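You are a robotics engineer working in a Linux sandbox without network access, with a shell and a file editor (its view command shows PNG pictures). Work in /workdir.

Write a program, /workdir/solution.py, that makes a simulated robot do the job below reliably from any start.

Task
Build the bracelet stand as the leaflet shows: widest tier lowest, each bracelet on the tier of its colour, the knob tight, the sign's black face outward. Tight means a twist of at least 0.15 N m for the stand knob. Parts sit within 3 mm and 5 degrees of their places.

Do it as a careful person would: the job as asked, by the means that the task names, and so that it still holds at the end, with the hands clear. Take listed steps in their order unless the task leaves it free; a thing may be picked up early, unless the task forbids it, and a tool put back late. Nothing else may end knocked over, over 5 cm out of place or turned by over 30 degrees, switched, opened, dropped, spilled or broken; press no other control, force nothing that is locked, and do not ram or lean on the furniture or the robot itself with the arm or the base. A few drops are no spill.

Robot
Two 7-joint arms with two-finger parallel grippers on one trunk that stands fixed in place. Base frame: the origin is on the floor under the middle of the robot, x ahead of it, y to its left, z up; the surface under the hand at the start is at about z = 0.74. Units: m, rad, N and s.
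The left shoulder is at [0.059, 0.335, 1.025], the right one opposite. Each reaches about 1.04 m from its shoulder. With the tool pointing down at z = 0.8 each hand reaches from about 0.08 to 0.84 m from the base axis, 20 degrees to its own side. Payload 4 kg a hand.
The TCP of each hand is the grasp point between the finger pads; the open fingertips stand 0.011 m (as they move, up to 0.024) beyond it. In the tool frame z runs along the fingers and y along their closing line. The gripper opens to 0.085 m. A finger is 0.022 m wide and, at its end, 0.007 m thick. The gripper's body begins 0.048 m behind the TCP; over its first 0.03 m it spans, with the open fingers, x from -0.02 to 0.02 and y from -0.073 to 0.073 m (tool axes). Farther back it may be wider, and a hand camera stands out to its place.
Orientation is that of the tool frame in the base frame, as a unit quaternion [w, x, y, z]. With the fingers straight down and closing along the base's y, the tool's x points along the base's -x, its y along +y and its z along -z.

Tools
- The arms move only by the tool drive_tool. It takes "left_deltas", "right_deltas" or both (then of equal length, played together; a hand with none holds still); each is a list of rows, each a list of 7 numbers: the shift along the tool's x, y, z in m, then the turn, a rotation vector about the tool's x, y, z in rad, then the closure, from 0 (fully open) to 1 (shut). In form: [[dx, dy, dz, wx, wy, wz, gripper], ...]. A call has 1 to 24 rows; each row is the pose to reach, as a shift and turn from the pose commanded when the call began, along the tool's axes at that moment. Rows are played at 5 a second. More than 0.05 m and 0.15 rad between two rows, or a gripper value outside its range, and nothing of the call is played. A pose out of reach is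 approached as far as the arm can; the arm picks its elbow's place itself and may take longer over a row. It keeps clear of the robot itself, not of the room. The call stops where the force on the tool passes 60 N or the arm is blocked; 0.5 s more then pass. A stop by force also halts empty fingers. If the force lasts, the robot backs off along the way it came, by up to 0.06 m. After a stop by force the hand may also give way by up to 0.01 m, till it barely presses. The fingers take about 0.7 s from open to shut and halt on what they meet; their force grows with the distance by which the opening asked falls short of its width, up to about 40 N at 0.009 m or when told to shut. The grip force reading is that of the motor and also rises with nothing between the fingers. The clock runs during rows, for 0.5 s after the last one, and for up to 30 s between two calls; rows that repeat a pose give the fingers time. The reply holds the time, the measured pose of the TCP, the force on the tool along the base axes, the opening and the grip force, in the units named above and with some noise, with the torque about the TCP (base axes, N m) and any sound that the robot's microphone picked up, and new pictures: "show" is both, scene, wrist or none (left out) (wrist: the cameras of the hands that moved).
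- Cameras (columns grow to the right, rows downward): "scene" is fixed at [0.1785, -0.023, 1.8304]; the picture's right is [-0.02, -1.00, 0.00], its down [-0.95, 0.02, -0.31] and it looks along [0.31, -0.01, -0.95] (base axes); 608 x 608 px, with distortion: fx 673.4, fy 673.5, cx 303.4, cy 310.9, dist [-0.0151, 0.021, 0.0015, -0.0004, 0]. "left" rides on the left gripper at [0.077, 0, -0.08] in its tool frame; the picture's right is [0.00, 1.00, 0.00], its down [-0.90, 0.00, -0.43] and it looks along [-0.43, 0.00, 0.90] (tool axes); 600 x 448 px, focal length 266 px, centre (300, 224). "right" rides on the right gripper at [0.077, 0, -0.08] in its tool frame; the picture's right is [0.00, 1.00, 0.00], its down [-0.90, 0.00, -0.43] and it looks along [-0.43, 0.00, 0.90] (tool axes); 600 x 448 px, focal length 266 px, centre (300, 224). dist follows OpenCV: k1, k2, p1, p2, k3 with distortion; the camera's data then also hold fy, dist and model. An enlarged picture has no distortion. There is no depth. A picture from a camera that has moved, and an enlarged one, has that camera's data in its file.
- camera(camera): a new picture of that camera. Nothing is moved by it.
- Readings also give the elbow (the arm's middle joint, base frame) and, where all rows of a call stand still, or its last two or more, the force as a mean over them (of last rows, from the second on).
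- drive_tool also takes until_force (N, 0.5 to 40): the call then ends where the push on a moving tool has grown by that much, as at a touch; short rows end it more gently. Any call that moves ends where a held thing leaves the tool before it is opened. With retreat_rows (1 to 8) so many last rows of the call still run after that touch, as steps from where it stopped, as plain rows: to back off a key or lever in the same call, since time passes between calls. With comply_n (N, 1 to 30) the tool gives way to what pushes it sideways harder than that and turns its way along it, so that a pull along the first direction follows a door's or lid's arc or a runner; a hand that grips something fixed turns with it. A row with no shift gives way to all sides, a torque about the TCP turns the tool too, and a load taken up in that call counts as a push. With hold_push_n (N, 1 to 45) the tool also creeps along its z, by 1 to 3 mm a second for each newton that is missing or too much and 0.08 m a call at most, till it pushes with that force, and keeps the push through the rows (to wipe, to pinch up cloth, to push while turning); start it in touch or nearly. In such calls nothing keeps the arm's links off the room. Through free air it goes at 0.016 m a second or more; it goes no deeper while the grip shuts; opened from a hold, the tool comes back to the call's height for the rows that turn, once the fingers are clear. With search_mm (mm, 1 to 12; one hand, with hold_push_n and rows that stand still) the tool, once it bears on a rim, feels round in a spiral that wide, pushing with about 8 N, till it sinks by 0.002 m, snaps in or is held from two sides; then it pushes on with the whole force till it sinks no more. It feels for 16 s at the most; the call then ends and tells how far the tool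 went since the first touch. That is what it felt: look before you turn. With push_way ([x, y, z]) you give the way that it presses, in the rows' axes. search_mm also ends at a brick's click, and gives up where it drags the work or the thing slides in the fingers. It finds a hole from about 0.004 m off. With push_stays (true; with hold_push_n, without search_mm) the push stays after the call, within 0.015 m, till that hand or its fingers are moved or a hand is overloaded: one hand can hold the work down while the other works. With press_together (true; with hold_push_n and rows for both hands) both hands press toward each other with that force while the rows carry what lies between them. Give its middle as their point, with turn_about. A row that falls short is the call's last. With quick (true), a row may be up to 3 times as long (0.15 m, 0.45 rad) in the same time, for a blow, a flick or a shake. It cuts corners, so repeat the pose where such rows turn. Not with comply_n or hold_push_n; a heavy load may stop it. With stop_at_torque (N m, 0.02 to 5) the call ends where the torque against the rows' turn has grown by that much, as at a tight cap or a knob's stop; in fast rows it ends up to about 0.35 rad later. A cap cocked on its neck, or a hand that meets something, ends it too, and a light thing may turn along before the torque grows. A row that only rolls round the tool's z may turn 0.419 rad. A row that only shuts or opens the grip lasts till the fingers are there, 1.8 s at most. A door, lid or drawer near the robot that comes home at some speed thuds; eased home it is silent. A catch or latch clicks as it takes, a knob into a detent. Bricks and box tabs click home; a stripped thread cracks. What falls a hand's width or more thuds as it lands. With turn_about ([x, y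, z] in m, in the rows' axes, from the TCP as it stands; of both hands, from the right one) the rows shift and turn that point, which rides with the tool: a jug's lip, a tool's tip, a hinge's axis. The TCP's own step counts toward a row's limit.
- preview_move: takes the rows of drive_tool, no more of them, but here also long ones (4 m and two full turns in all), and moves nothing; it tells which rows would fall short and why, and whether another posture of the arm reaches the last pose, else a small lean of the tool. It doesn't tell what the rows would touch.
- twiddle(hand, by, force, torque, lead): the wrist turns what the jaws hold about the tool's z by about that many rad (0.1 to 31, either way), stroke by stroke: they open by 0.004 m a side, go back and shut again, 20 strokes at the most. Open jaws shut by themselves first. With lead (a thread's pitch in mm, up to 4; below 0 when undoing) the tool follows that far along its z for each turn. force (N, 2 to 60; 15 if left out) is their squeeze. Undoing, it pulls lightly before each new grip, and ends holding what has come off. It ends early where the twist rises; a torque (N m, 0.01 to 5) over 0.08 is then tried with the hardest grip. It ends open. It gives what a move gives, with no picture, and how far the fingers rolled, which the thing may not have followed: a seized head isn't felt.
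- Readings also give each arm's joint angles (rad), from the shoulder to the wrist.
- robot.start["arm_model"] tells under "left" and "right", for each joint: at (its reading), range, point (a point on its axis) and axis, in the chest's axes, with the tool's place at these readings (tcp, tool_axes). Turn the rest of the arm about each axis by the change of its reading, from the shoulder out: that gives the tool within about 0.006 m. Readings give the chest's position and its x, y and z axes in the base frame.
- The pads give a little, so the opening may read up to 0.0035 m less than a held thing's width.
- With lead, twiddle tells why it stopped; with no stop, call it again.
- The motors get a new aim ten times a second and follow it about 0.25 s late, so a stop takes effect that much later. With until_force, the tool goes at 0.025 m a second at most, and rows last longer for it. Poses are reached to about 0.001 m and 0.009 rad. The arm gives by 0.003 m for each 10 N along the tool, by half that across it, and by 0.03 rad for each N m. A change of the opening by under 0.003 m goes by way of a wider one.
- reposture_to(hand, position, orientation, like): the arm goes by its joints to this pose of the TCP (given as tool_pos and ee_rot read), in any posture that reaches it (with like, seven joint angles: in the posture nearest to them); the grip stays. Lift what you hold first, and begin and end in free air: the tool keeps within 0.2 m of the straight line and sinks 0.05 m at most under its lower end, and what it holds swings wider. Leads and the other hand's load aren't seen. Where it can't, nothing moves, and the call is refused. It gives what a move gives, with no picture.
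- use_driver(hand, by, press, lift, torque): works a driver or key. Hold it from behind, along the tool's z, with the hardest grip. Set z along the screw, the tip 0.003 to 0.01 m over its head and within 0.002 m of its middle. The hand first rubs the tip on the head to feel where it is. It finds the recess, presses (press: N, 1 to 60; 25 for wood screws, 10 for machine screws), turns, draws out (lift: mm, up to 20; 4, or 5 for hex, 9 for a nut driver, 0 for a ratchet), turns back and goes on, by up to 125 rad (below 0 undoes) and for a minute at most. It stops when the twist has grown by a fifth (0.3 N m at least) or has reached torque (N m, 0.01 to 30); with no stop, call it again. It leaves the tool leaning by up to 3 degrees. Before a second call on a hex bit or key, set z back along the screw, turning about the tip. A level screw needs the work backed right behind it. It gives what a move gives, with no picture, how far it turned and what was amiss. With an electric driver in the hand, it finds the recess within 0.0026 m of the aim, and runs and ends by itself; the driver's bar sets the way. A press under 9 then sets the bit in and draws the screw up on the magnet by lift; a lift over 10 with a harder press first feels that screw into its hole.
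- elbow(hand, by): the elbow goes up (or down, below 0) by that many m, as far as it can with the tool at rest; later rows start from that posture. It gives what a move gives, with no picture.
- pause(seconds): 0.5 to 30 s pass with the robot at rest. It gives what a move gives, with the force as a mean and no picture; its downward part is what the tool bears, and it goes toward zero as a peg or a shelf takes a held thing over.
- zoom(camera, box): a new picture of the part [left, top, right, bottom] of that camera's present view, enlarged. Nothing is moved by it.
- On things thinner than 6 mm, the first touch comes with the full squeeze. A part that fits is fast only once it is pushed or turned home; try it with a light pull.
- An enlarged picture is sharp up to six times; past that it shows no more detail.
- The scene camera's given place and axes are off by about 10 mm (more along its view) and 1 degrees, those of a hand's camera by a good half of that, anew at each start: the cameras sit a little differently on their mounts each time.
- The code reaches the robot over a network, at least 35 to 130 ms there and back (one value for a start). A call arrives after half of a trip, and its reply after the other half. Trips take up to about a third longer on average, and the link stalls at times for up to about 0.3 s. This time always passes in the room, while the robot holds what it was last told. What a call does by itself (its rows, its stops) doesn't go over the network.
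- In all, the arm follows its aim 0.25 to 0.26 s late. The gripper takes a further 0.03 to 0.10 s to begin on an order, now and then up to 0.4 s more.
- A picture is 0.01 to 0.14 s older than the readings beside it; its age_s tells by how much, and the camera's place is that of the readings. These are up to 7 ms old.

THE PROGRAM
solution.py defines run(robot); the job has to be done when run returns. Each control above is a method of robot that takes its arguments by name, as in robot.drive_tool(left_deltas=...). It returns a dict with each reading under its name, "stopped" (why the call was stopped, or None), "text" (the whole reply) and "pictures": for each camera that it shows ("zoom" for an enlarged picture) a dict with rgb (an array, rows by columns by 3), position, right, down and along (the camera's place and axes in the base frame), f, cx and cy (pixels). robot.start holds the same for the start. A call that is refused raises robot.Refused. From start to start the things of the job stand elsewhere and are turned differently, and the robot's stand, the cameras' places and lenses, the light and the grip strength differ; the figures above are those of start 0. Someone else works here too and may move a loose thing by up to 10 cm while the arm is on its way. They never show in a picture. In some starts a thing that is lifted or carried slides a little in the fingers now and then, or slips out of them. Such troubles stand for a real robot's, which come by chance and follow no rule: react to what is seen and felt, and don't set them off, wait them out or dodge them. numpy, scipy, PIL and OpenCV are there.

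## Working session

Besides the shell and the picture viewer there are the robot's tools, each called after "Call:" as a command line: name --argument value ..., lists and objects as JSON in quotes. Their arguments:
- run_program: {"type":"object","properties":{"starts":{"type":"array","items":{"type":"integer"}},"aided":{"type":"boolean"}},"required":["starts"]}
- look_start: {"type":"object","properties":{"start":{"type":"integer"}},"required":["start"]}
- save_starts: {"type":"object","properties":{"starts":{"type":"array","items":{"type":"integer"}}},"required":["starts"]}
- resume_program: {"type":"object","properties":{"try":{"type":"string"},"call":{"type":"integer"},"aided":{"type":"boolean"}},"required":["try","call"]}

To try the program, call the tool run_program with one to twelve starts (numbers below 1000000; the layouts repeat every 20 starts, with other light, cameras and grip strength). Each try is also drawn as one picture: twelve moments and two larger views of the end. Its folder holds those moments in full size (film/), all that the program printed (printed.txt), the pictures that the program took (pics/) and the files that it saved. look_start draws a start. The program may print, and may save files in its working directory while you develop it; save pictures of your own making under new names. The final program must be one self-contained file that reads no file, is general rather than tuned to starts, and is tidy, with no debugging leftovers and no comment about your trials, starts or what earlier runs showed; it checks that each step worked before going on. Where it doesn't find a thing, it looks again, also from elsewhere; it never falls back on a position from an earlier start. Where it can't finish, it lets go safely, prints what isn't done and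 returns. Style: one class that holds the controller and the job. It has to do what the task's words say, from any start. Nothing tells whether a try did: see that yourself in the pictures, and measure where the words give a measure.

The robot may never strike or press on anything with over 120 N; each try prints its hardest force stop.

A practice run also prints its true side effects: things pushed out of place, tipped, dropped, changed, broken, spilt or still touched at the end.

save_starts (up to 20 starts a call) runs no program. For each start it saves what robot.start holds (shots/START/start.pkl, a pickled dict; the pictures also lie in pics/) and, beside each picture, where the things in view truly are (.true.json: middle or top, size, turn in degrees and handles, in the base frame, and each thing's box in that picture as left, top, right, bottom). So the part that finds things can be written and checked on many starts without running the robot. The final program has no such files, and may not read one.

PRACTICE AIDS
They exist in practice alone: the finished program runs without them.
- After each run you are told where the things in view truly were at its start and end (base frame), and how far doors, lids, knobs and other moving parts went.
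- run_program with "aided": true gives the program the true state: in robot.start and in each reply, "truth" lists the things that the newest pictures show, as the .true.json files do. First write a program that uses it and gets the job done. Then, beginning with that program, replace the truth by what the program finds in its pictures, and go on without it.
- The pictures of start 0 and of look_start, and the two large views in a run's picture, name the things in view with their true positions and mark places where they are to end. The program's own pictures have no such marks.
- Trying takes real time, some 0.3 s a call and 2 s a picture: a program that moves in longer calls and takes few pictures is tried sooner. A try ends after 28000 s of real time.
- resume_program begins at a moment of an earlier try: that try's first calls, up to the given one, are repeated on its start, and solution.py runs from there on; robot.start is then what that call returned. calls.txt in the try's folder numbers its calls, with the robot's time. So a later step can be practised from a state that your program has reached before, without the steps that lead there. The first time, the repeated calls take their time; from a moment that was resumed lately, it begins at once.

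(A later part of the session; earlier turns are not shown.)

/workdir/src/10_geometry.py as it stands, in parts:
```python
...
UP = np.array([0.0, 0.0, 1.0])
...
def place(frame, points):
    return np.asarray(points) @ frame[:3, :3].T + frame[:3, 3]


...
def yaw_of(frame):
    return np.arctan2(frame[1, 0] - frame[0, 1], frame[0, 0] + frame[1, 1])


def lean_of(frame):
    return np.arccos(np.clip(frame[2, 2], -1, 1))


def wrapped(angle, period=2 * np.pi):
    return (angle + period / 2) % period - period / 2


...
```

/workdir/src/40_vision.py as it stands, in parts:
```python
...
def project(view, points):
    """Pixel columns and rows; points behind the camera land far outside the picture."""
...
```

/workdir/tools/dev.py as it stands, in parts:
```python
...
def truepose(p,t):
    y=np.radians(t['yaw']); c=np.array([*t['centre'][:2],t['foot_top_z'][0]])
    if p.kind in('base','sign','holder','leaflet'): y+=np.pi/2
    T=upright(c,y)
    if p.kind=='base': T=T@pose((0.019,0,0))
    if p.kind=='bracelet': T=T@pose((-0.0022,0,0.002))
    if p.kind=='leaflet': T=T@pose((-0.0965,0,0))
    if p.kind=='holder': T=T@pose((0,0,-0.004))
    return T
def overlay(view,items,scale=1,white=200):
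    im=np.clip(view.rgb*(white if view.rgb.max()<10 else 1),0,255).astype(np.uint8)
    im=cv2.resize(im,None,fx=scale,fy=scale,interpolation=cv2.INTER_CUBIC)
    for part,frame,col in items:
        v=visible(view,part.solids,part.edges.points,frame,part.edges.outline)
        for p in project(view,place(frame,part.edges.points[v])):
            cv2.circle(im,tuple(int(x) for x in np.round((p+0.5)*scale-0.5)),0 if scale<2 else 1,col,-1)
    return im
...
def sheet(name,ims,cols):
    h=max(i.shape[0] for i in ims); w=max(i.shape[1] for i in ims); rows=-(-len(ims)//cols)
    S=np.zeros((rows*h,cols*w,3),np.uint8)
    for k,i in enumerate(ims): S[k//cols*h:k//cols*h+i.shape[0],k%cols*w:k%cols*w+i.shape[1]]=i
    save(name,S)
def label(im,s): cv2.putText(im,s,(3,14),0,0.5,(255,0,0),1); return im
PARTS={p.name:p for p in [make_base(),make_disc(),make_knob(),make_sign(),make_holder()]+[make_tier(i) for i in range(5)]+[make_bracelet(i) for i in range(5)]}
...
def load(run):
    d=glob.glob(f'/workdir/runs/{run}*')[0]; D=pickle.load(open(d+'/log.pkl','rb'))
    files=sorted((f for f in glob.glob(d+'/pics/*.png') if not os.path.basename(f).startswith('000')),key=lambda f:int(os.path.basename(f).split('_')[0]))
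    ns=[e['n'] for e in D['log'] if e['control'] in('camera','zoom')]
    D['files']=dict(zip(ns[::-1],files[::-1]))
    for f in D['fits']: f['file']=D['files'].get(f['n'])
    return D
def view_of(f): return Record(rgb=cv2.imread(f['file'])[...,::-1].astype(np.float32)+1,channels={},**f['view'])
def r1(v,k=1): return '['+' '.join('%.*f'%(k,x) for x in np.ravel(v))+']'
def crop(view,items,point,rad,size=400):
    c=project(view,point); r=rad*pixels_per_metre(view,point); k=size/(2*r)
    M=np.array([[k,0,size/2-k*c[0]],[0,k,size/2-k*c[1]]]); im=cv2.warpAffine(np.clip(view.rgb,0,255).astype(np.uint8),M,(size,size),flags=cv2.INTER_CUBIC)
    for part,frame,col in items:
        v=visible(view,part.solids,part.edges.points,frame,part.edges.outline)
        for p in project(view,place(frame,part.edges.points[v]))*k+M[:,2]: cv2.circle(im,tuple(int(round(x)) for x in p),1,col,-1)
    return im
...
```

View /tmp/a.png

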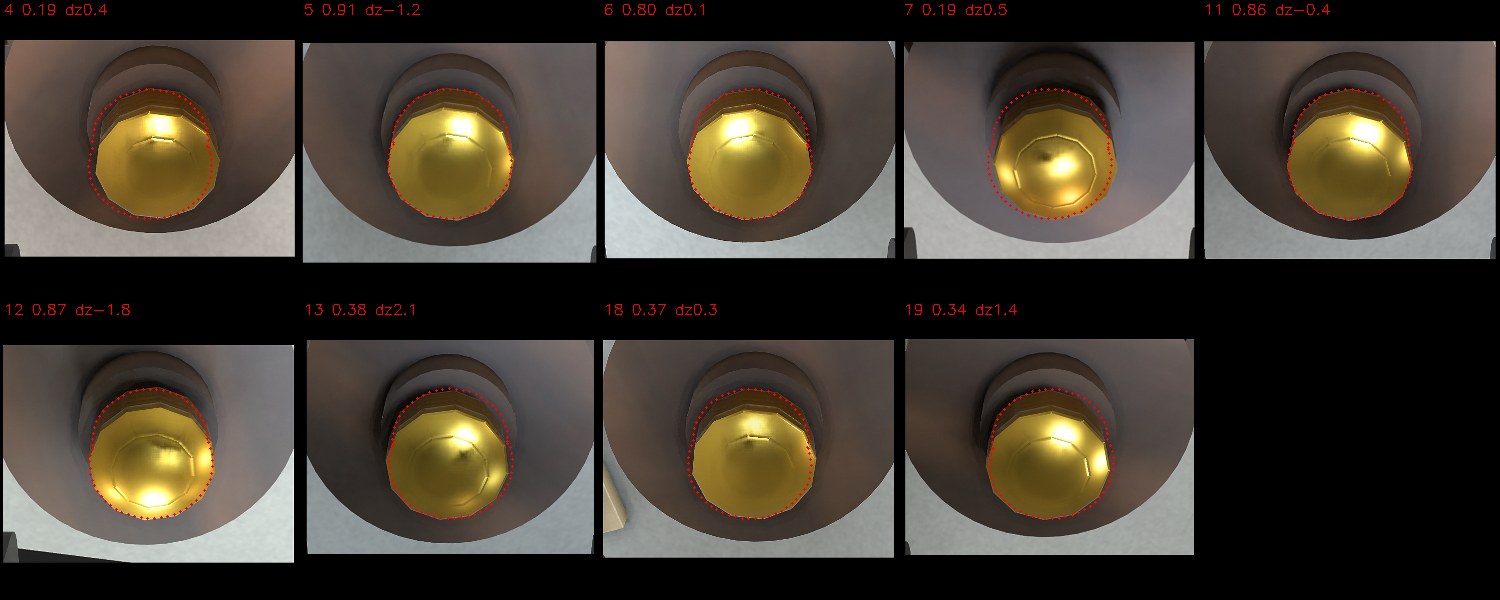

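```bash
cd /workdir && cat > tools/show.py <<'E'
exec(open('/workdir/tools/dev.py').read())
import sys
D=load(sys.argv[1]); a,b=int(sys.argv[2]),int(sys.argv[3]); name=sys.argv[4]
for e in D['log']:
    if a<=e['n']<=b and e['control'] not in('camera','zoom','pause') :
        r=e['reply']; h=e['args'].get('hand') or ('left' if 'left_deltas' in e['args'] else 'right')
        print(e['n'],e['control'][:5],len(e['args'].get(h+'_deltas',[])),*[k[:5] for k in e['args'] if 'deltas' not in k and e['control']=='drive_tool'],r1(np.array(r[h+'_tool_pos'])*1e3),'w%.1f'%(r[h+'_grip_width']*1e3),r1(r[h+'_force'],0),(r['stopped'] or '')[:20],*[(t['centre'],t['yaw'],t['tilt']) for t in (r.get('truth') or []) if name in t['name']])
E
python3 tools/show.py 013_start4 455 472 knob; echo; python3 tools/show.py 013_start10 411 424 knob; grep -E 'fit|measure|start_thr|set_down' runs/013_start10/dev.txt | awk '$1>405 && $1<424' | cut -c1-150
```

```text
455 drive 7 [496.3 -213.1 814.4] w47.0 [-0 1 -0]  ([0.496, -0.213, 0.75], 6.0, 0)
458 drive 1 [495.5 -214.7 789.6] w47.0 [0 0 0]  ([0.496, -0.213, 0.75], 6.0, 0)
459 drive 2 [497.2 -211.6 791.3] w47.0 [-0 -1 -0]  ([0.496, -0.213, 0.75], 6.0, 0)
460 drive 2 [496.0 -213.1 791.5] w47.0 [-1 -0 -0]  ([0.496, -0.213, 0.75], 6.0, 0)
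461 drive 6 until [495.6 -211.3 769.8] w47.0 [0 -1 0]  ([0.496, -0.213, 0.75], 6.0, 0)
462 drive 1 [495.6 -211.4 769.8] w27.7 [1 0 -1]  ([0.496, -0.213, 0.751], 6.0, 0)
463 drive 1 [494.4 -211.6 800.8] w20.6 [0 0 -1]  ([0.495, -0.214, 0.75], 10.0, 0)
464 drive 7 [496.3 -210.9 847.3] w11.1 [0 0 1] stopped in row 3 (ri ([0.495, -0.214, 0.75], 10.0, 0)
465 repos 0 [329.8 -549.8 1100.0] w11.1 [-0 1 -1]  ([0.495, -0.214, 0.75], 10.0, 0)
468 drive 18 [595.5 96.7 925.7] w85.3 [-0 -0 -1]  ([0.495, -0.214, 0.75], 10.0, 0)
469 drive 15 [506.6 -201.0 837.7] w85.3 [1 0 0]  ([0.495, -0.214, 0.75], 10.0, 0)

412 drive 3 [511.5 4.8 1005.5] w27.9 [0 -1 0]  ([0.512, 0.004, 0.987], -50.0, 2)
413 drive 4 until [511.8 4.3 991.3] w27.9 [-1 -0 0]  ([0.512, 0.004, 0.973], -50.0, 2)
414 drive 8 until [511.6 4.6 986.7] w27.9 [-0 0 1] stopped in row 5 (ri ([0.512, 0.004, 0.968], -50.0, 2)
415 drive 3 hold_ searc push_ [512.4 5.9 986.6] w27.9 [-1 -1 7]  ([0.513, 0.005, 0.968], -50.0, 2)
416 drive 14 hold_ push_ [517.1 4.9 986.5] w27.9 [1 -1 6]  ([0.517, 0.004, 0.968], -136.0, 2)
417 drive 3 until [516.7 4.8 986.7] w27.9 [1 -1 1] stopped in row 3 (ri ([0.516, 0.004, 0.968], -136.0, 2)
418 drive 1 [516.6 4.9 986.5] w39.1 [1 -1 -0]  ([0.532, 0.103, 0.754], 77.0, 88)
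419 drive 2 [513.5 2.5 981.1] w39.1 [0 -0 0]  ([0.533, 0.112, 0.753], 67.0, 84)
420 drive 2 [512.6 0.8 981.2] w39.1 [-1 0 -1]  ([0.533, 0.112, 0.753], 67.0, 84)
421 twidd 0 [512.7 0.8 981.7] w0.0 [0 -0 2] the jaws are shut, a ([0.533, 0.112, 0.753], 67.0, 84)
422 drive 1 [512.6 0.5 980.9] w47.4 [0 1 -0]  ([0.533, 0.112, 0.753], 67.0, 84)
423 drive 2 [512.3 -0.8 1030.5] w47.4 [-0 -0 -1]  ([0.533, 0.112, 0.753], 67.0, 84)
424 drive 2 [514.0 -0.7 1099.3] w47.4 [-0 -1 -0]  ([0.533, 0.112, 0.753], 67.0, 84)
 406  812.4 set_down False off [-0.2 0.4 10.5]
 407  829.6 start_thread False off [-0.0 1.6 10.5]
 411  834.0    fit knob pic 411 share 0.94 moved [0.3 -0.5 -1.3] err[1.2 -1.7 -1.6] yaw+4.8 tilt 1/1
 411  834.0 measure_held local [-2.0 -0.2 31.1] lean 0.7
 411  834.0    fit base pic 411 share 0.79 moved [0.3 0.4 0.0] err[0.1 1.1 -0.4] yaw+0.1 tilt 0/0
 411  834.0    fit top disc pic 411 share 0.77 moved [-0.1 0.0 -0.0] err[-0.0 0.1 -0.5] yaw+2.1 tilt 0/0
 414  839.4 set_down False off [0.2 0.9 9.2]
 417  861.3 start_thread True off [5.3 1.1 9.2]
```

```bash
cd /workdir && cat > /tmp/a.py <<'E'
exec(open('/workdir/tools/dev.py').read())
rows={}
for d in sorted(glob.glob('/workdir/runs/01[23]_*')):
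    D=load(os.path.basename(d)+'') if 1 else 0
    seen=set()
    for f in D['fits']:
        if f['pivot'] is not None and f['truth'] is not None and f['part'] not in seen:
            seen.add(f['part']); R=f['pivot'][:3,:3]; k=PARTS[f['part']].kind
            c=np.array(f['t']['centre']); h={'tier':(0.0212 if 'white' not in f['part'] else 0.031),'bracelet':0.009,'disc':0.009,'knob':0.0105}[k]
            off=(0.0022,0,h) if k=='bracelet' else (0,0,h)
            s=(c-place(f['start'],off))@R*1e3; e=(place(f['found'],off)-c)@R*1e3
            if np.abs(s).max()>30: continue
            dy=np.degrees(wrapped(yaw_of(f['truth'])-yaw_of(f['start']),np.pi/2 if k=='tier' else 2*np.pi)) if k in('tier','bracelet') else 0
            rows.setdefault(k,[]).append([*s,*e,dy])
            if np.abs(s).max()>2.8 or np.abs(e).max()>2.5 or abs(dy)>3.5: print(os.path.basename(d),f['part'],'slip',r1(s),'dyaw %.1f'%dy,'tilt',f['t']['tilt'],'fit err',r1(e),'lean %.0f'%(180-np.degrees(lean_of(f['pivot']))))
for k,v in rows.items(): v=np.array(v); print(k,len(v),'slip med',r1(np.median(v[:,:3],0)),'mad',r1(1.48*np.median(np.abs(v[:,:3]-np.median(v[:,:3],0)),0)),'err mean',r1(v[:,3:6].mean(0)),'sd',r1(v[:,3:6].std(0)))
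E
sed -i "s|d=glob.glob(f'/workdir/runs/{run}\*')\[0\]|d=sorted(glob.glob(f'/workdir/runs/{run}*'),key=len)[0]|" tools/dev.py; python3 /tmp/a.py
```

```text
012_start2 purple bracelet slip [-0.5 0.8 -0.7] dyaw -1.2 tilt 0 fit err [1.0 -0.8 2.5] lean 0
013_start12 teal bracelet slip [1.3 -0.4 0.3] dyaw -3.6 tilt 0 fit err [-1.5 0.6 1.9] lean 0
013_start5 teal bracelet slip [-2.6 0.3 -4.7] dyaw 3.1 tilt 1 fit err [-0.9 -0.4 4.4] lean 0
tier 66 slip med [0.2 -0.0 -0.5] mad [0.4 0.3 0.5] err mean [-0.2 0.1 0.7] sd [0.5 0.4 0.6]
bracelet 66 slip med [0.1 -0.0 -0.2] mad [0.5 0.5 0.4] err mean [0.5 -0.1 1.0] sd [0.7 0.5 0.8]
disc 12 slip med [-0.1 0.2 -0.3] mad [0.4 0.4 0.2] err mean [-0.6 -0.1 0.8] sd [0.3 0.5 0.5]
knob 11 slip med [0.1 -0.2 -0.3] mad [0.5 0.1 0.3] err mean [-1.1 0.1 0.4] sd [0.5 0.2 1.1]
```

```bash
cd /workdir && cat > /tmp/a.py <<'E'
exec(open('/workdir/tools/dev.py').read())
ims=[]
for d in sorted(glob.glob('/workdir/runs/01[23]_*')):
    D=load(os.path.basename(d)); L={e['n']:e for e in D['log']}
    def tr(e,name): return [np.array(t['centre'])*1e3 for t in e['reply']['truth'] if name in t['name']]
    k=0
    for e in D['log']:
        if 'search_mm' in e['args'] and tr(e,'knob') and tr(e,'knob')[0][2]>960 and k<2:
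            k+=1
            h='left' if 'left_deltas' in e['args'] else 'right'; o=[]; w=[np.array(t['centre'])*1e3 for x in D['log'] if x['n']<=e['n'] for t in x['reply']['truth'] if 'white tier' in t['name']][-1]
            for n in range(e['n']-1,e['n']+3):
                x=L[n]
                if x['control']=='drive_tool': o.append('%.1f %s'%(x['reply'][h+'_tool_pos'][2]*1e3,r1(tr(x,'knob')[0]-[*w[:2],957],0)))
            print(os.path.basename(d)[4:],e['n'],' | '.join(o),'disc',r1(tr(e,'disc')[0][:2]-w[:2],0),'t%.0f'%(e['reply']['clock']-L[e['n']-1]['reply']['clock']),[l for l in e['reply']['text'].split('\n') if 'touch' in l][0][-26:])
    f=[f for f in D['fits'] if f['part']=='knob' and f['pivot'] is not None]
    if f and len(ims)<10: f=f[0]; ims.append(label(crop(view_of(f),[(PARTS['knob'],f['start'],(0,255,0)),(PARTS['knob'],f['found'],(255,0,0))],f['found'][:3,3]+UP*.01,0.026,300),os.path.basename(d)))
sheet('/tmp/a.png',ims,5)
E
python3 /tmp/a.py
```

```text
start2 402 986.1 [-1 0 11] | 981.5 [-1 1 8] | 981.4 [0 1 8] | 981.6 [1 1 8] disc [-1 0] t17  [0.0001, 0.0005, -0.0014]
start10 399 987.0 [-3 2 11] | 986.8 [-2 3 11] | 1007.1 [-1 2 32] | 1057.8 [43 -60 82] disc [0 1] t17 uch: [0.0006, 0.0001, 0.0]
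start10 407 986.8 [-2 1 11] | 986.8 [-2 2 11] | 1008.3 [-2 1 33] | 1057.4 [41 -60 82] disc [0 1] t17 uch: [0.0004, 0.0009, 0.0]
start11 430 982.8 [0 0 8] | 979.2 [0 1 8] | 978.9 [1 1 8] | 979.1 [2 1 8] disc [0 1] t17  [0.0002, 0.0005, -0.0035]
start12 391 984.3 [-1 -1 8] | 983.4 [-1 0 8] | 982.9 [0 0 8] | 983.0 [0 0 8] disc [-1 0] t17 ch: [0.0, 0.0012, -0.0011]
start13 415 984.0 [0 -1 8] | 982.5 [0 0 8] | 982.5 [1 1 8] | 982.6 [1 1 8] disc [0 0] t17 [-0.0003, 0.0005, -0.0014]
start18 397 983.5 [0 0 8] | 981.5 [0 -1 8] | 981.1 [0 1 8] | 981.2 [-1 0 8] disc [0 0] t17 [0.0003, -0.0005, -0.0018]
start19 393 987.5 [-3 -3 11] | 984.2 [2 -3 9] | 984.6 [1 -3 10] | 984.8 [1 -3 10] disc [1 -1] t17 [0.0058, -0.0014, -0.0032]
start4 489 985.2 [0 -1 8] | 982.1 [0 -1 8] | 981.8 [-1 0 8] | 981.9 [-1 -1 8] disc [0 -1] t17 [-0.0002, 0.0008, -0.0028]
start5 406 986.1 [-1 0 8] | 983.2 [1 0 8] | 983.1 [1 -1 8] | 983.2 [1 0 8] disc [1 0] t17 [0.0012, -0.0002, -0.0027]
start6 435 984.3 [0 -1 8] | 981.8 [0 -1 8] | 981.4 [-1 1 8] | 981.6 [-1 1 8] disc [0 -1] t17 [-0.0007, 0.0004, -0.0024]
start7 384 984.6 [0 0 8] | 982.4 [0 0 8] | 982.1 [1 -1 8] | 982.2 [0 -1 8] disc [-1 0] t17 [0.0001, -0.0001, -0.0021]
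start8 494 990.1 [1 0 15] | 989.6 [1 0 15] | 1010.5 [1 0 36] | 1058.5 [-73 -26 84] disc [0 0] t17  [0.0001, 0.0006, -0.0005]
start8 502 989.9 [2 1 15] | 988.2 [2 1 15] | 1010.0 [0 2 37] | 1055.9 [-66 -26 83] disc [0 0] t17 [-0.0002, 0.0003, -0.0012]
```

View /tmp/a.png

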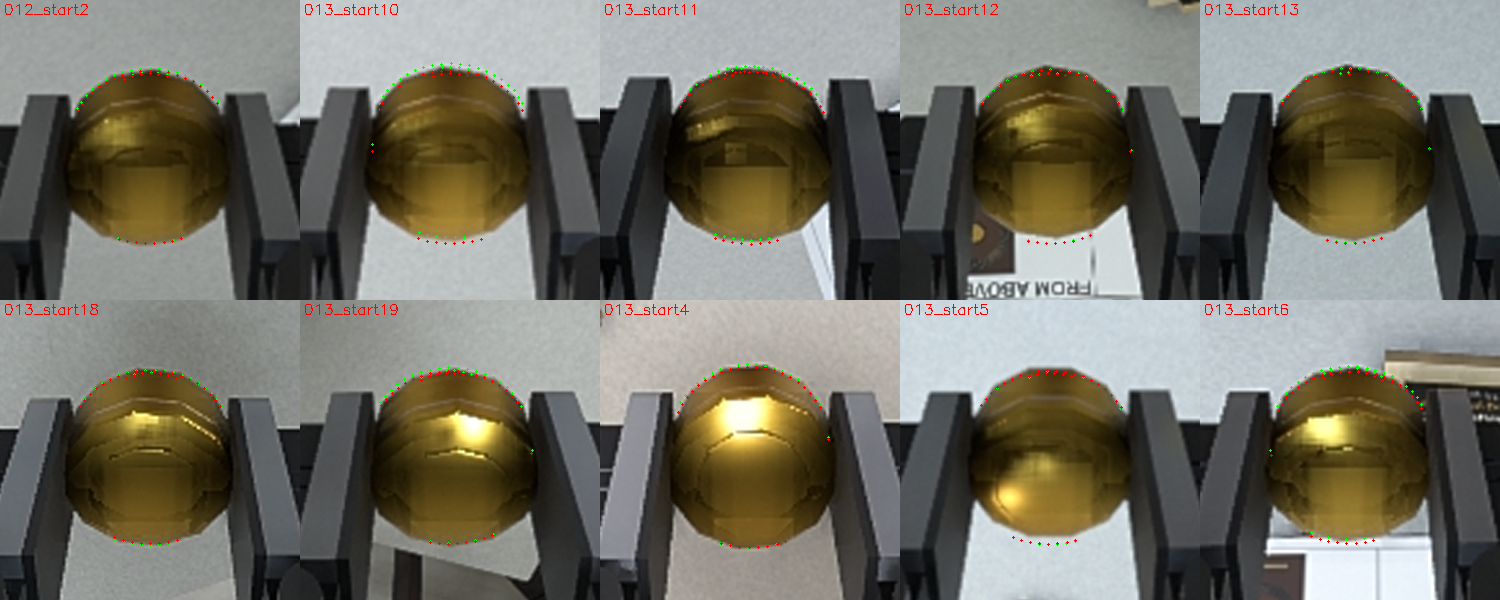

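```bash
cd /workdir && awk '$1>=383 && $1<=407' runs/013_start10/dev.txt | grep -v -E 'survey|says' | cut -c1-130; echo; awk '$1>=376 && $1<=396' runs/013_start19/dev.txt | grep -v -E 'survey|says' | cut -c1-130; python3 tools/show.py 013_start19 389 398 knob
```

```text
 384  764.3    fit knob pic 384 share 0.85 moved [-1.2 -0.2 -0.0] err[-0.2 -0.2 -0.2] yaw+5.0 tilt 0/0
 384  764.3 measure knob err[-0.2 -0.2 -0.2] yaw+5.0 tilt 0/0
 384  764.3 plan knob: right yaw -10 lean 0 seat -45
 387  768.8    fit knob pic 387 share 0.55 moved [-0.1 -0.5 -0.0] err[-0.3 -0.6 -0.2] yaw+5.0 tilt 0/0
 388  770.0 settle left [0.9 1.2 -0.1] 0.27 deg
 389  771.7 lower False right [359.2 -34.0 769.3] w47.1 F[0.3 0.7 -0.4]
 390  773.0 grip right [358.7 -34.1 769.0] w27.9 F[-0.2 -0.1 0.8] gf 36
 394  778.9    fit knob pic 394 share 0.68 moved [0.7 -1.1 0.0] err[0.7 -0.9 0.3] yaw+5.5 tilt 0/0
 394  778.9 measure_held local [-1.3 -0.1 29.1] lean 0.5
 394  778.9    fit base pic 394 share 0.80 moved [-0.1 0.6 0.0] err[-0.0 1.0 -0.5] yaw+0.2 tilt 0/0
 394  778.9    fit top disc pic 394 share 0.77 moved [-0.5 -0.2 -0.0] err[-0.5 -0.2 -0.5] yaw+1.2 tilt 0/0
 396  782.8 lower False right [512.4 1.3 990.2] w27.9 F[0.3 -0.9 -1.3]
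 397  783.8 settle left [-0.8 0.1 -0.3] 0.19 deg
 398  785.4 lower True right [511.0 2.5 987.0] w27.9 F[0.3 0.0 0.0]
 398  785.4 set_down False off [-0.7 0.4 11.3]
 399  802.6 start_thread False off [0.2 0.6 11.1]
 403  807.0    fit knob pic 403 share 0.77 moved [0.1 -0.1 -0.7] err[0.9 -1.0 -0.8] yaw+5.0 tilt 1/1
 403  807.0 measure_held local [-1.5 -0.1 29.8] lean 0.7
 403  807.0    fit base pic 403 share 0.72 moved [0.4 -0.6 0.0] err[-0.1 0.2 -0.4] yaw+0.0 tilt 0/0
 403  807.0    fit top disc pic 403 share 0.74 moved [-0.1 0.5 -0.0] err[-0.2 -0.3 -0.5] yaw+2.0 tilt 0/0
 405  810.8 lower False right [511.3 2.2 990.7] w27.9 F[-0.5 0.9 -0.5]
 405  810.8 settle left [-0.4 -0.2 -0.1] 0.12 deg
 406  812.4 lower True right [511.5 2.8 986.8] w27.9 F[0.3 0.3 1.3]
 406  812.4 set_down False off [-0.2 0.4 10.5]
 407  829.6 start_thread False off [-0.0 1.6 10.5]

 376  748.9    fit knob pic 376 share 0.82 moved [-0.1 0.6 -0.0] err[-0.1 -0.4 -0.2] yaw+2.0 tilt 0/0
 376  748.9 measure knob err[-0.1 -0.4 -0.2] yaw+2.0 tilt 0/0
 376  748.9 plan knob: left yaw 120 lean 0 seat -15
 379  757.2    fit knob pic 379 share 0.61 moved [-1.1 0.1 -0.0] err[-1.2 -0.3 -0.2] yaw+2.0 tilt 0/0
 381  759.5 settle left [1.1 -0.5 0.1] 0.28 deg
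 382  761.3 lower False left [708.0 42.6 769.2] w47.2 F[0.1 0.1 -0.2]
 383  762.5 grip left [707.8 42.0 769.6] w27.7 F[0.0 0.4 0.3] gf 22
 387  768.9    fit knob pic 387 share 0.97 moved [-0.5 1.1 -1.1] err[-0.7 1.1 -1.1] yaw+1.6 tilt 1/0
 387  768.9 measure_held local [-1.7 0.1 30.9] lean 1.0
 387  768.9    fit base pic 387 share 0.86 moved [-0.4 -0.1 -0.0] err[0.1 -0.6 -0.5] yaw+0.2 tilt 0/0
 387  768.9    fit top disc pic 387 share 0.55 moved [0.1 -0.2 0.0] err[-0.8 -0.5 -0.4] yaw-1.8 tilt 0/0
 389  772.7 lower False left [579.7 55.5 992.8] w27.7 F[-0.1 -0.3 0.4]
 391  774.7 settle left [-0.3 -0.2 0.4] 0.34 deg
 392  776.4 lower True left [577.0 55.4 987.5] w27.7 F[-0.2 -0.3 0.2]
 392  776.4 set_down False off [0.0 -0.2 10.1]
 395  798.1 lower True left [579.4 55.5 984.8] w27.7 F[-0.2 0.8 0.8]
 395  798.1 start_thread True off [2.4 -0.1 7.4]
 396  799.1 grip left [580.0 56.5 984.8] w39.3 F[0.7 -0.8 0.3] gf 0
389 drive 4 until [579.7 55.5 992.8] w27.7 [-0 -0 0]  ([0.579, 0.056, 0.974], -132.0, 1)
390 drive 2 [577.1 56.4 991.6] w27.7 [-0 -0 -1]  ([0.577, 0.057, 0.972], -133.0, 1)
391 drive 2 [576.7 55.4 992.3] w27.7 [-1 1 -1]  ([0.577, 0.056, 0.973], -133.0, 1)
392 drive 9 until [577.0 55.4 987.5] w27.7 [-0 -0 0] stopped in row 5 (le ([0.577, 0.056, 0.968], -133.0, 1)
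393 drive 3 hold_ searc push_ [582.6 53.8 984.2] w27.7 [-1 0 7]  ([0.582, 0.056, 0.966], -135.0, 18)
394 drive 14 hold_ push_ [579.4 55.0 984.6] w27.7 [-2 1 6]  ([0.581, 0.056, 0.967], 140.0, 17)
395 drive 3 until [579.4 55.5 984.8] w27.7 [-0 1 1] stopped in row 3 (le ([0.581, 0.056, 0.967], 140.0, 17)
396 drive 1 [580.0 56.5 984.8] w39.3 [1 -1 0]  ([0.577, 0.059, 0.965], 142.0, 0)
397 drive 2 [576.5 57.6 981.1] w39.3 [-1 -1 -0]  ([0.577, 0.059, 0.965], 142.0, 0)
398 twidd 0 [576.3 58.1 978.3] w41.5 [1 -1 -0]  ([0.576, 0.058, 0.962], 93.0, 0)
```

```bash
cd /workdir && for r in 5 6 11 12; do n=$(grep 'begin sign' runs/013_start$r/dev.txt | head -1 | awk '{print $1}'); echo "--- $r"; awk -v n=$n '$1>n && $1<n+62' runs/013_start$r/dev.txt | grep -E 'fit|set_down|plan|==|held' | cut -c1-150 | cut -c1-4,12-; done
```

```text
--- 5
 428 plan sign: right yaw -90 lean 55 seat 0
 433    fit sign pic 433 share 0.80 moved [0.2 1.3 -0.0] err[0.2 0.3 -0.3] yaw+0.3 tilt 0/0
 433 plan sign: right yaw -90 lean 55 seat 0
 436    fit sign pic 436 share 0.75 moved [0.3 0.0 -0.0] err[0.4 0.3 -0.3] yaw+0.3 tilt 0/0
 445    fit base pic 445 share 0.50 moved [-0.6 -0.7 -0.0] err[0.2 0.4 -1.0] yaw+0.1 tilt 0/0
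 451    fit sign pic 451 share 0.89 moved [0.1 0.6 0.0] err[-0.4 0.9 -1.0] yaw+0.4 tilt 0/0
 451 measure_held local [-18.8 0.1 56.6] lean 0.0
 451    fit base pic 451 share 1.00 moved [-0.1 -0.2 -0.0] err[0.1 0.2 -1.1] yaw+0.1 tilt 0/0
 461 set_down False off [0.1 0.2 11.9]
 468    fit sign pic 468 share 0.89 moved [-0.0 0.1 -0.0] err[-0.4 1.2 -1.1] yaw+0.3 tilt 0/0
 468 measure_held local [-18.7 0.1 56.7] lean 0.0
 468    fit base pic 468 share 1.00 moved [-0.3 0.3 0.0] err[-0.1 0.5 -1.0] yaw+0.1 tilt 0/0
 477 set_down False off [-0.1 -1.3 11.9]
 484    fit sign pic 484 share 0.89 moved [0.1 -0.0 -0.0] err[-0.4 1.2 -1.0] yaw+0.4 tilt 0/0
 484 measure_held local [-18.8 0.2 56.7] lean 0.0
 484    fit base pic 484 share 1.00 moved [0.1 -0.2 0.0] err[-0.1 0.3 -1.0] yaw+0.1 tilt 0/0
--- 6
 457 plan sign: left yaw -90 lean 60 seat 0
 462    fit sign pic 462 share 0.84 moved [-1.6 -1.1 -0.0] err[0.4 -0.1 -0.1] yaw+0.3 tilt 0/0
 462 plan sign: left yaw -90 lean 50 seat 0
 465    fit sign pic 465 share 0.62 moved [0.5 0.7 0.0] err[0.9 0.6 -0.1] yaw+0.3 tilt 0/0
 473    fit base pic 473 share 0.66 moved [1.3 0.0 0.0] err[0.4 -0.5 -0.4] yaw-0.2 tilt 0/0
 479    fit sign pic 479 share 0.51 moved [-0.2 -0.8 0.0] err[0.2 -0.5 -0.4] yaw+0.0 tilt 0/0
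 479 measure_held local [-15.1 0.3 58.1] lean 0.0
 479    fit base pic 479 share 1.00 moved [-0.9 0.5 -0.0] err[-0.5 -0.0 -0.4] yaw+0.0 tilt 0/0
 488 set_down False off [0.8 -0.3 10.2]
 495    fit sign pic 495 share 0.58 moved [-0.2 0.2 -0.0] err[0.0 -0.2 -0.4] yaw+0.1 tilt 0/0
 495 measure_held local [-15.1 0.4 57.8] lean 0.0
 495    fit base pic 495 share 1.00 moved [0.2 -0.4 -0.0] err[-0.3 -0.5 -0.5] yaw+0.2 tilt 0/0
 500 set_down True off [-0.5 -0.2 0.1]
 505    fit sign pic 505 share 0.60 moved [-0.4 -0.1 -0.0] err[-0.3 -0.2 -0.2] yaw+0.3 tilt 0/0
 505 inspect == sign True seen [0.9 0.4 0.3] [0.3 -0.0 0.1] TRUE off seat [0.9 0.4 0.0] yaw 0 tilt 0; base [299 45]
--- 11
 453 plan sign: left yaw 90 lean 55 seat 0
 458    fit sign pic 458 share 0.82 moved [0.7 -0.9 -0.1] err[0.7 0.1 -0.1] yaw-0.1 tilt 0/0
 458 plan sign: left yaw 90 lean 55 seat 0
 461    fit sign pic 461 share 0.50 moved [0.1 0.4 -0.0] err[0.8 0.5 -0.1] yaw-0.1 tilt 0/0
 470    fit base pic 470 share 0.66 moved [0.2 0.1 0.0] err[-0.1 -0.3 -0.2] yaw+0.3 tilt 0/0
 476    fit sign pic 476 share 0.42 moved [-0.1 0.2 0.0] err[-0.8 0.9 -0.2] yaw+0.1 tilt 0/1
 476 measure_held local [-16.0 0.2 55.9] lean 0.0
 476    fit base pic 476 share 1.00 moved [0.1 0.1 -0.1] err[0.1 -0.2 -0.3] yaw+0.0 tilt 0/0
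 486 set_down True off [0.1 0.5 0.1]
 491    fit sign pic 491 share 0.81 moved [0.6 -0.1 -0.0] err[0.8 0.3 -0.1] yaw-0.2 tilt 0/0
 491 inspect == sign True seen [0.6 0.2 0.2] [-0.2 -0.1 -0.3] TRUE off seat [-0.1 -0.4 0.0] yaw 0 tilt 0; base [418 -110]
--- 12
 413 plan sign: left yaw 90 lean 50 seat 0
 418    fit sign pic 418 share 0.83 moved [-0.0 -1.3 -0.0] err[-0.0 -0.3 -0.1] yaw-0.4 tilt 0/0
 418 plan sign: left yaw 90 lean 50 seat 0
 421    fit sign pic 421 share 0.47 moved [0.3 0.4 -0.0] err[0.3 0.1 -0.1] yaw-0.4 tilt 0/0
 430    fit base pic 430 share 0.58 moved [0.5 -0.5 0.0] err[-0.1 -0.5 -0.8] yaw+0.0 tilt 0/0
 436    fit sign pic 436 share 0.89 moved [0.1 0.5 -0.0] err[-0.3 -0.7 -0.8] yaw+0.2 tilt 0/0
 436 measure_held local [-16.7 -0.1 56.6] lean 0.1
 436    fit base pic 436 share 1.00 moved [0.5 -0.2 -0.0] err[0.4 -0.8 -0.8] yaw-0.4 tilt 0/0
 443 set_down True off [0.3 0.3 -0.1]
 448    fit sign pic 448 share 0.75 moved [0.1 -0.1 -0.0] err[0.7 -0.5 -0.9] yaw+0.3 tilt 0/0
 448 inspect == sign True seen [0.2 0.1 -0.1] [-0.1 -0.0 -0.4] TRUE off seat [-0.1 0.4 0.0] yaw -1 tilt 0; base [379 -105]
```

```bash
cd /workdir && python3 tools/show.py 013_start5 446 525 sign | cut -c1-110 | grep -E 'until|^4[45]' | head -40; cat > /tmp/a.py <<'E'
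exec(open('/workdir/tools/dev.py').read())
ims=[]
for r,n in ((5,451),(5,468),(6,479),(11,476),(12,436)):
    D=load('013_start%d'%r); fs=[f for f in D['fits'] if f['n']==n]
    v=view_of(fs[0]); im=overlay(v,[(PARTS[f['part']],f['found'],(255,0,0) if f['part']=='sign' else (0,255,0)) for f in fs],3)
    c=(project(v,fs[0]['found'][:3,3]+UP*.02)*3).astype(int); ims.append(label(im[max(c[1]-400,0):c[1]+300,c[0]-150:c[0]+150].copy(),str((r,n))))
sheet('/tmp/a.png',ims,5)
E
python3 /tmp/a.py
```

```text
446 drive 2 [419.8 -84.1 827.9] w4.9 [0 0 0]  ([0.42, -0.049, 0.807], -90.0, 0)
447 drive 16 until [420.7 -85.0 810.6] w4.9 [1 -0 1] stopped in row 12 (r ([0.421, -0.05, 0.79], -90.0, 0)
448 drive 1 [420.7 -85.0 810.6] w7.8 [-0 0 0]  ([0.421, -0.05, 0.79], -90.0, 0)
449 drive 1 [420.7 -85.0 810.6] w4.8 [0 -1 0]  ([0.421, -0.05, 0.79], -90.0, 0)
452 drive 1 [420.5 -84.9 815.6] w4.8 [-1 0 -1]  ([0.42, -0.05, 0.795], -90.0, 0)
453 drive 1 [429.6 -86.4 815.4] w4.8 [-0 0 -0]  ([0.43, -0.051, 0.795], -90.0, 0)
454 drive 1 until [429.5 -86.3 814.1] w4.8 [1 0 0]  ([0.43, -0.051, 0.794], -90.0, 0)
455 drive 2 [430.9 -85.2 814.2] w4.8 [-1 -0 1]  ([0.431, -0.05, 0.794], -90.0, 0)
456 drive 2 [430.5 -86.5 814.5] w4.8 [0 -0 -1]  ([0.431, -0.051, 0.794], -90.0, 0)
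457 drive 2 [429.6 -85.3 812.7] w4.8 [-0 -0 0]  ([0.429, -0.05, 0.792], -90.0, 0)
458 drive 2 [430.6 -85.6 813.4] w4.8 [-0 1 -0]  ([0.431, -0.05, 0.793], -90.0, 0)
459 drive 2 [429.3 -86.5 814.7] w4.8 [-1 0 -0]  ([0.43, -0.051, 0.794], -90.0, 0)
461 drive 18 until [430.2 -85.7 810.5] w4.8 [-0 -0 1] stopped in row 6 (ri ([0.43, -0.051, 0.79], -90.0, 0)
464 drive 16 until [419.7 -85.8 810.5] w4.8 [0 0 1] stopped in row 13 (r ([0.42, -0.051, 0.79], -90.0, 0)
471 drive 1 until [430.3 -85.3 813.1] w5.3 [-1 0 0]  ([0.431, -0.05, 0.793], -90.0, 0)
477 drive 18 until [429.7 -87.0 810.4] w5.3 [-0 0 -0] stopped in row 5 (ri ([0.43, -0.052, 0.79], -90.0, 0)
480 drive 16 until [419.7 -84.7 810.6] w5.3 [1 0 0] stopped in row 12 (r ([0.42, -0.049, 0.79], -90.0, 0)
487 drive 1 until [429.4 -86.5 813.9] w4.8 [0 0 -1]  ([0.43, -0.051, 0.794], -90.0, 0)
491 drive 18 until [430.2 -86.7 810.5] w4.8 [-0 0 2] stopped in row 5 (ri ([0.43, -0.052, 0.79], -90.0, 0)
494 drive 16 until [420.3 -85.6 810.5] w4.8 [0 -0 1] stopped in row 12 (r ([0.421, -0.05, 0.79], -90.0, 0)
501 drive 1 until [429.5 -85.9 814.7] w4.7 [-0 -0 -0]  ([0.43, -0.051, 0.794], -90.0, 0)
502 drive 18 until [429.9 -86.1 810.2] w4.7 [-0 0 0] stopped in row 6 (ri ([0.43, -0.051, 0.79], -90.0, 0)
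505 drive 16 until [420.2 -84.8 810.5] w4.7 [-0 0 0] stopped in row 12 (r ([0.42, -0.05, 0.79], -90.0, 0)
512 drive 1 until [429.7 -87.1 814.6] w4.7 [1 0 -1]  ([0.43, -0.052, 0.794], -90.0, 0)
518 drive 18 until [430.4 -86.7 810.3] w4.7 [0 0 0] stopped in row 7 (ri ([0.43, -0.052, 0.79], -90.0, 1)
522 drive 11 until [658.5 -10.0 800.5] w4.6 [-0 -0 1] stopped in row 7 (ri ([0.658, 0.025, 0.778], -90.0, 3)
```

View /tmp/a.png

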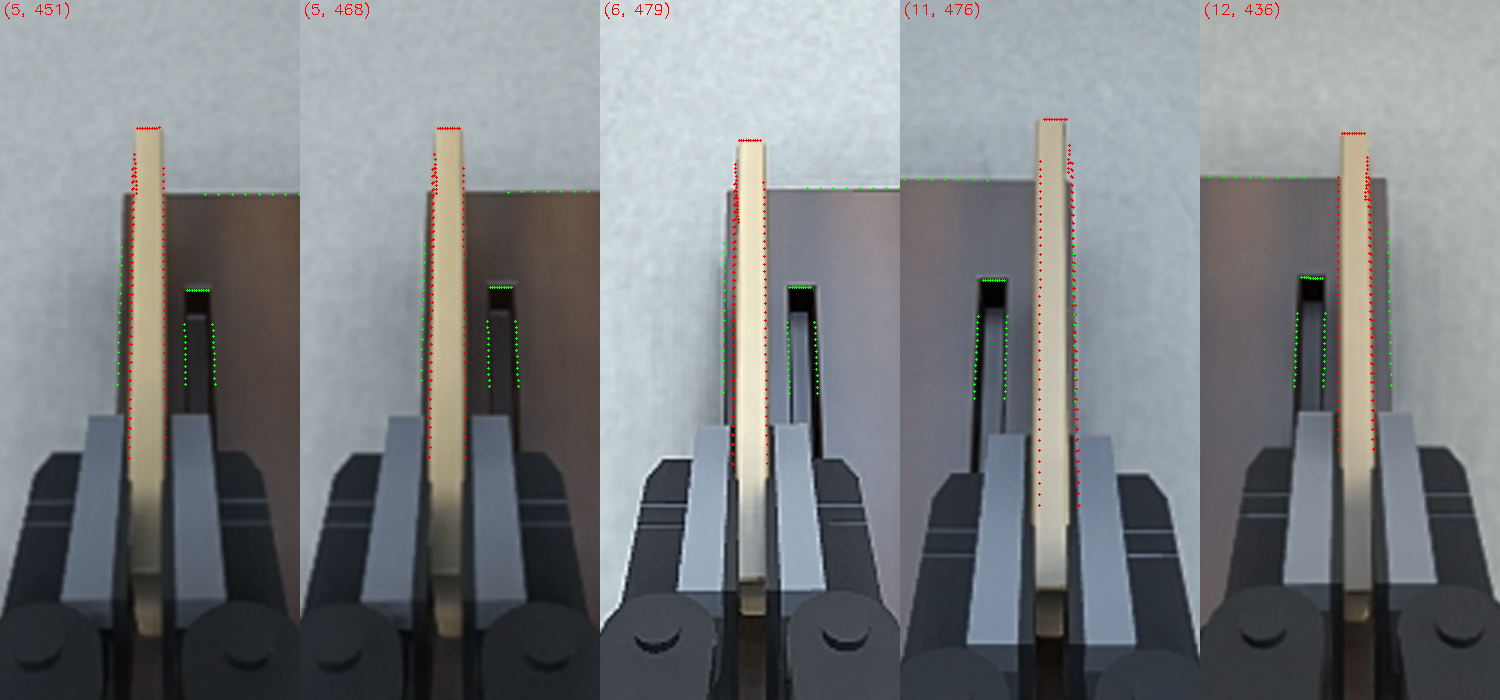

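```bash
cd /workdir && awk '$1>=377 && $1<=412' runs/013_start6/dev.txt | grep -E 'fit|!!|survey' | cut -c1-130; echo; awk '$1>=1 && $1<=31' runs/013_start11/dev.txt | grep -E 'fit|!!|adjust' | cut -c1-170; echo;  awk '$1>=288 && $1<=309' runs/013_start9/dev.txt | grep -E 'fit|!!|survey|grip' | cut -c1-130; cat > /tmp/a.py <<'E'
exec(open('/workdir/tools/dev.py').read())
ims=[]
def add(r,n,scale=1,zoom=None):
    D=load('013_start%d'%r); fs=[f for f in D['fits'] if f['n']==n]
    if not fs: ims.append(cv2.imread(D['files'][n])[...,::-1].copy()); return
    ims.append(label(overlay(view_of(fs[0]),[(PARTS[f['part']],f['found'],(255,0,0)) for f in fs],1),str((r,n))))
import sys
add(6,395); add(6,410); add(9,292); add(9,308)
sheet('/tmp/a.png',[cv2.resize(i,(600,448)) for i in ims],2)
E
python3 /tmp/a.py
```

```text
 377  737.1    fit top disc pic 377 share 0.53 moved [-0.4 -0.2 0.2] err[0.1 0.4 -0.4] yaw+7.4 tilt 0/0
 381  743.9 survey off: [] clutter 8186
 385  758.9    fit knob pic 385 share 0.78 moved [-0.7 1.3 -0.0] err[0.3 0.3 -0.1] yaw+6.0 tilt 0/0
 388  763.6    fit knob pic 388 share 0.58 moved [0.1 -1.0 -0.0] err[0.4 -0.8 -0.1] yaw+6.0 tilt 0/0
 395  773.6    fit knob pic 395 share 0.71 moved [0.9 0.1 -0.0] err[0.4 0.0 -0.2] yaw+5.4 tilt 0/0
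 395  773.6    fit base pic 395 share 0.97 moved [-0.1 0.5 0.1] err[-0.7 0.5 -0.3] yaw+0.2 tilt 0/0
 395  773.6    fit top disc pic 395 share 0.44 moved [0.1 -1.0 -0.0] err[0.5 0.1 -0.3] yaw+7.2 tilt 0/0
 395  773.6 !! measure_stand the stand isn't where it was
 403  791.1 survey off: [] clutter 8118
 407  806.3    fit knob pic 407 share 0.77 moved [-0.7 0.4 -0.0] err[0.1 0.1 -0.3] yaw+6.1 tilt 0/0
 410  810.6    fit knob pic 410 share 0.00 moved [0.0 0.0 0.0] err[85.1 8.1 -0.3] yaw-0.9 tilt 0/0
 410  810.6 !! pick it has been moved

  10   34.7    fit yellow tier pic 10 share 0.85 moved [5.7 -5.2 9.4] err[-0.3 3.8 9.4] yaw-3.0 tilt 0/0
  13   39.8    fit purple tier pic 13 share 1.00 moved [4.2 -4.2 11.2] err[-0.8 -0.2 11.2] yaw-32.0 tilt 0/0
  13   39.8    fit yellow tier pic 13 share 0.94 moved [-1.8 0.9 10.3] err[-1.1 -0.3 10.3] yaw-3.0 tilt 0/0
  16   45.8    fit purple tier pic 16 share 0.98 moved [4.0 -5.5 5.0] err[-0.8 -1.7 5.0] yaw-32.0 tilt 0/0
  16   45.8    fit yellow tier pic 16 share 0.83 moved [-0.2 -5.3 7.4] err[0.7 -3.5 7.4] yaw-3.0 tilt 0/0
  19   51.8    fit teal tier pic 19 share 0.91 moved [0.8 5.4 7.4] err[-4.2 -2.6 7.4] yaw-4.0 tilt 0/0
  22   57.1    fit purple tier pic 22 share 0.83 moved [13.0 3.0 5.6] err[0.2 -2.8 5.6] yaw-32.0 tilt 0/0
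  22   57.1    fit yellow tier pic 22 share 0.76 moved [10.6 7.1 8.8] err[3.3 -2.4 8.8] yaw-3.0 tilt 0/0
  25   63.2    fit purple tier pic 25 share 0.97 moved [6.5 -2.5 7.0] err[-1.3 -3.3 7.0] yaw-32.0 tilt 0/0
  25   63.2    fit yellow tier pic 25 share 0.98 moved [3.5 -1.3 8.1] err[-1.2 -3.7 8.1] yaw-3.0 tilt 0/0
  28   68.8    fit yellow tier pic 28 share 0.80 moved [8.5 0.3 6.1] err[1.2 2.6 6.1] yaw-3.0 tilt 0/0
  30   82.5    adjust [-0.38 -5.28 9.28] [-0.40 -0.19 -0.37] z 0.7488 px [78.61 0.17 0.12 0.15 0.77 0.00 0.46 0.34 0.33 0.36 0.41]
  30   82.5 !! calibrate its views of the tiers disagree

 292  602.4    fit pink bracelet pic 292 share 0.95 moved [-0.7 0.7 0.0] err[-0.3 1.2 -0.9] yaw+1.2 tilt 0/0
 295  608.6    fit pink bracelet pic 295 share 0.86 moved [-0.0 -0.9 0.0] err[-0.4 0.3 -0.9] yaw+81.2 tilt 0/0
 298  612.9 grip right [413.9 -148.5 894.1] w77.9 F[3.8 -1.2 8.1] gf 40
 299  614.5 grip right [413.8 -148.9 894.0] w85.3 F[-0.5 0.9 -0.6] gf 0
 300  615.5 !! pick the fingers didn't close on it
 304  623.1 survey off: [] clutter 3550
 308  640.1 !! measure it isn't where it was seen
```

View /tmp/a.png

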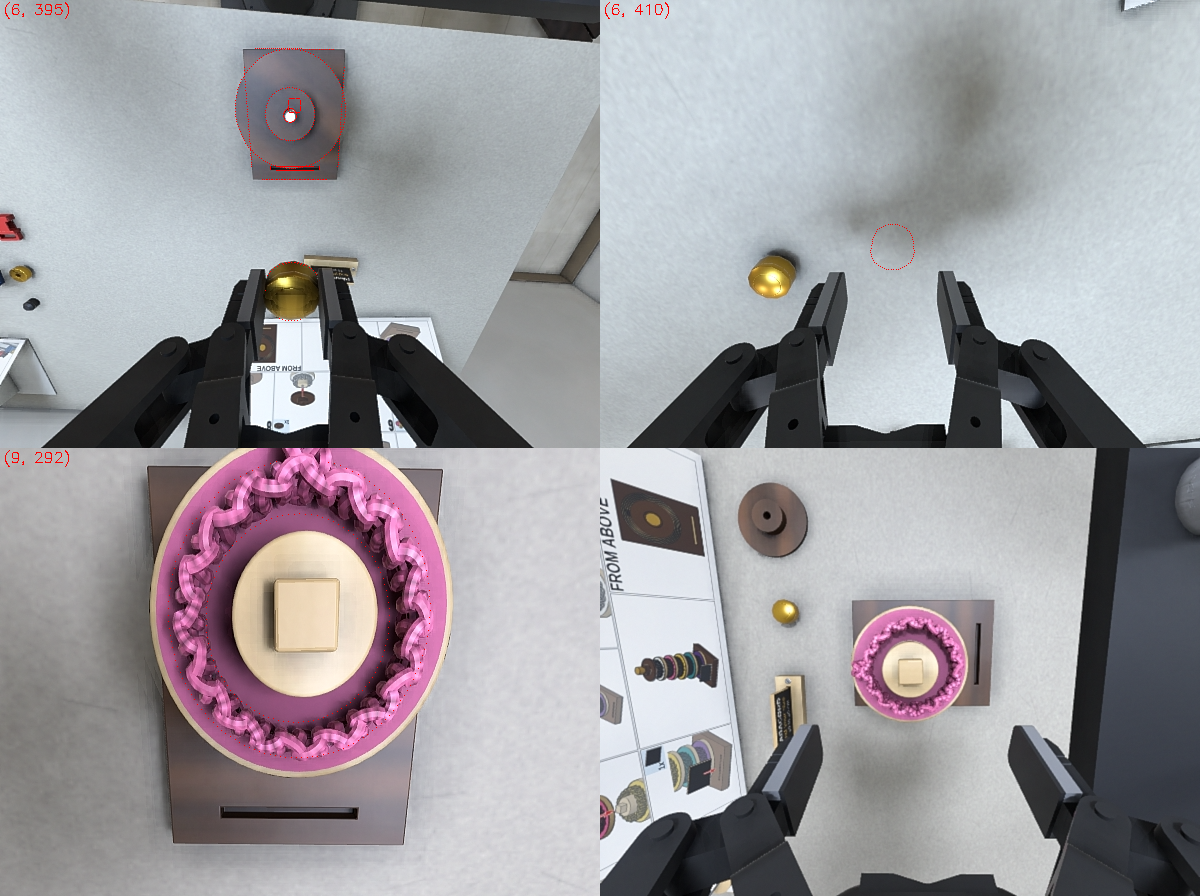

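```bash
cd /workdir && cat > tools/events.py <<'E'
exec(open('/workdir/tools/dev.py').read())
import sys
for d in sorted(glob.glob('/workdir/runs/%s*'%sys.argv[1])):
    D=load(os.path.basename(d)); last={}; out=[]
    for e in D['log']:
        r=e['reply']
        for t in r.get('truth') or []:
            c=np.array(t['centre']); o=last.get(t['name'])
            if o is not None and np.linalg.norm(c-o)>0.012 and t['foot_top_z'][0]<0.745 and last[t['name'],'z']<0.745:
                out.append('%d %s %dmm'%(e['n'],t['name'].replace(' sample',''),np.linalg.norm(c-o)*1e3))
            last[t['name']]=c; last[t['name'],'z']=t['foot_top_z'][0]
        if 'heard' in r['text'] or 'left the tool' in r['text']: out.append('%d <%s>'%(e['n'],'thud' if 'thud' in r['text'] else 'left' if 'left the' in r['text'] else 'sound'))
    print(os.path.basename(d),'; '.join(out))
E
python3 tools/events.py 01[23]
```

```text
012_start2 291 white tier 89mm
012_start3 
013_start10 418 <thud>
013_start11 11 yellow tier 71mm
013_start12 
013_start13 
013_start18 433 <thud>
013_start19 
013_start4 61 purple tier 17mm; 62 purple tier 63mm; 464 <left>
013_start5 
013_start6 408 stand knob 85mm
013_start7 447 long post 20mm
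013_start8 
013_start9 
```

```bash
cd /workdir && cat > /tmp/a.py <<'E'
exec(open('/workdir/tools/dev.py').read())
ims=[]
for r,ns in ((4,(150,280,350,420)),(5,(300,))):
    D=load('013_start%d'%r)
    for n in ns: ims.append(label(cv2.imread(D['files'][n])[...,::-1].copy(),str((r,n))))
D=load('013_start4'); ims.append(cv2.resize(cv2.imread(D['files'][146] if 146 in D['files'] else D['files'][max(k for k in D['files'] if k<148)])[...,::-1],(448,448)))
sheet('/tmp/a.png',ims,3)
E
python3 /tmp/a.py; grep -E 'survey|plan' runs/013_start4/dev.txt | cut -c1-120 | awk '$1>140 && $1<160 || $1>270 && $1<290 || $1>340 && $1<360 || $1>410 && $1<430';  grep -E 'survey|plan' runs/013_start5/dev.txt | cut -c1-120 | awk '$1>290 && $1<310'
```

```text
 147  296.7 survey off: [] clutter 2071
 147  296.7 plan teal tier: right yaw -40 lean 0 seat 180
 154  315.0 survey off: [] clutter 2062
 154  315.0 plan teal tier: left yaw 120 lean 12 seat 180
 159  331.5 plan teal tier: left yaw 119 lean 12 seat 180
 277  549.5 survey off: [] clutter 2164
 277  549.5 plan pink tier: right yaw -40 lean 12 seat 180
 284  569.9 survey off: [] clutter 2166
 284  569.9 plan pink tier: left yaw 100 lean 24 seat 180
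 347  690.0 survey off: [] clutter 2135
 347  690.0 plan white tier: left yaw 40 lean 0 seat 180
 354  712.6 survey off: [] clutter 2151
 354  712.6 plan white tier: right yaw -120 lean 12 seat 180
 359  732.0 plan white tier: right yaw -123 lean 12 seat 180
 417  840.9 survey off: [] clutter 2160
 417  840.9 plan top disc: right yaw -50 lean 0 seat -150
 424  862.5 survey off: [] clutter 2143
 424  862.5 plan top disc: right yaw -50 lean 0 seat -150
 428  876.6 plan top disc: right yaw -50 lean 0 seat -150
 297  591.5 survey off: [] clutter 1936
 297  591.5 plan white tier: left yaw 60 lean 0 seat 0
 304  613.9 survey off: [] clutter 1869
 304  613.9 plan white tier: left yaw 60 lean 0 seat 0
 308  629.1 plan white tier: left yaw 102 lean 0 seat 0
```

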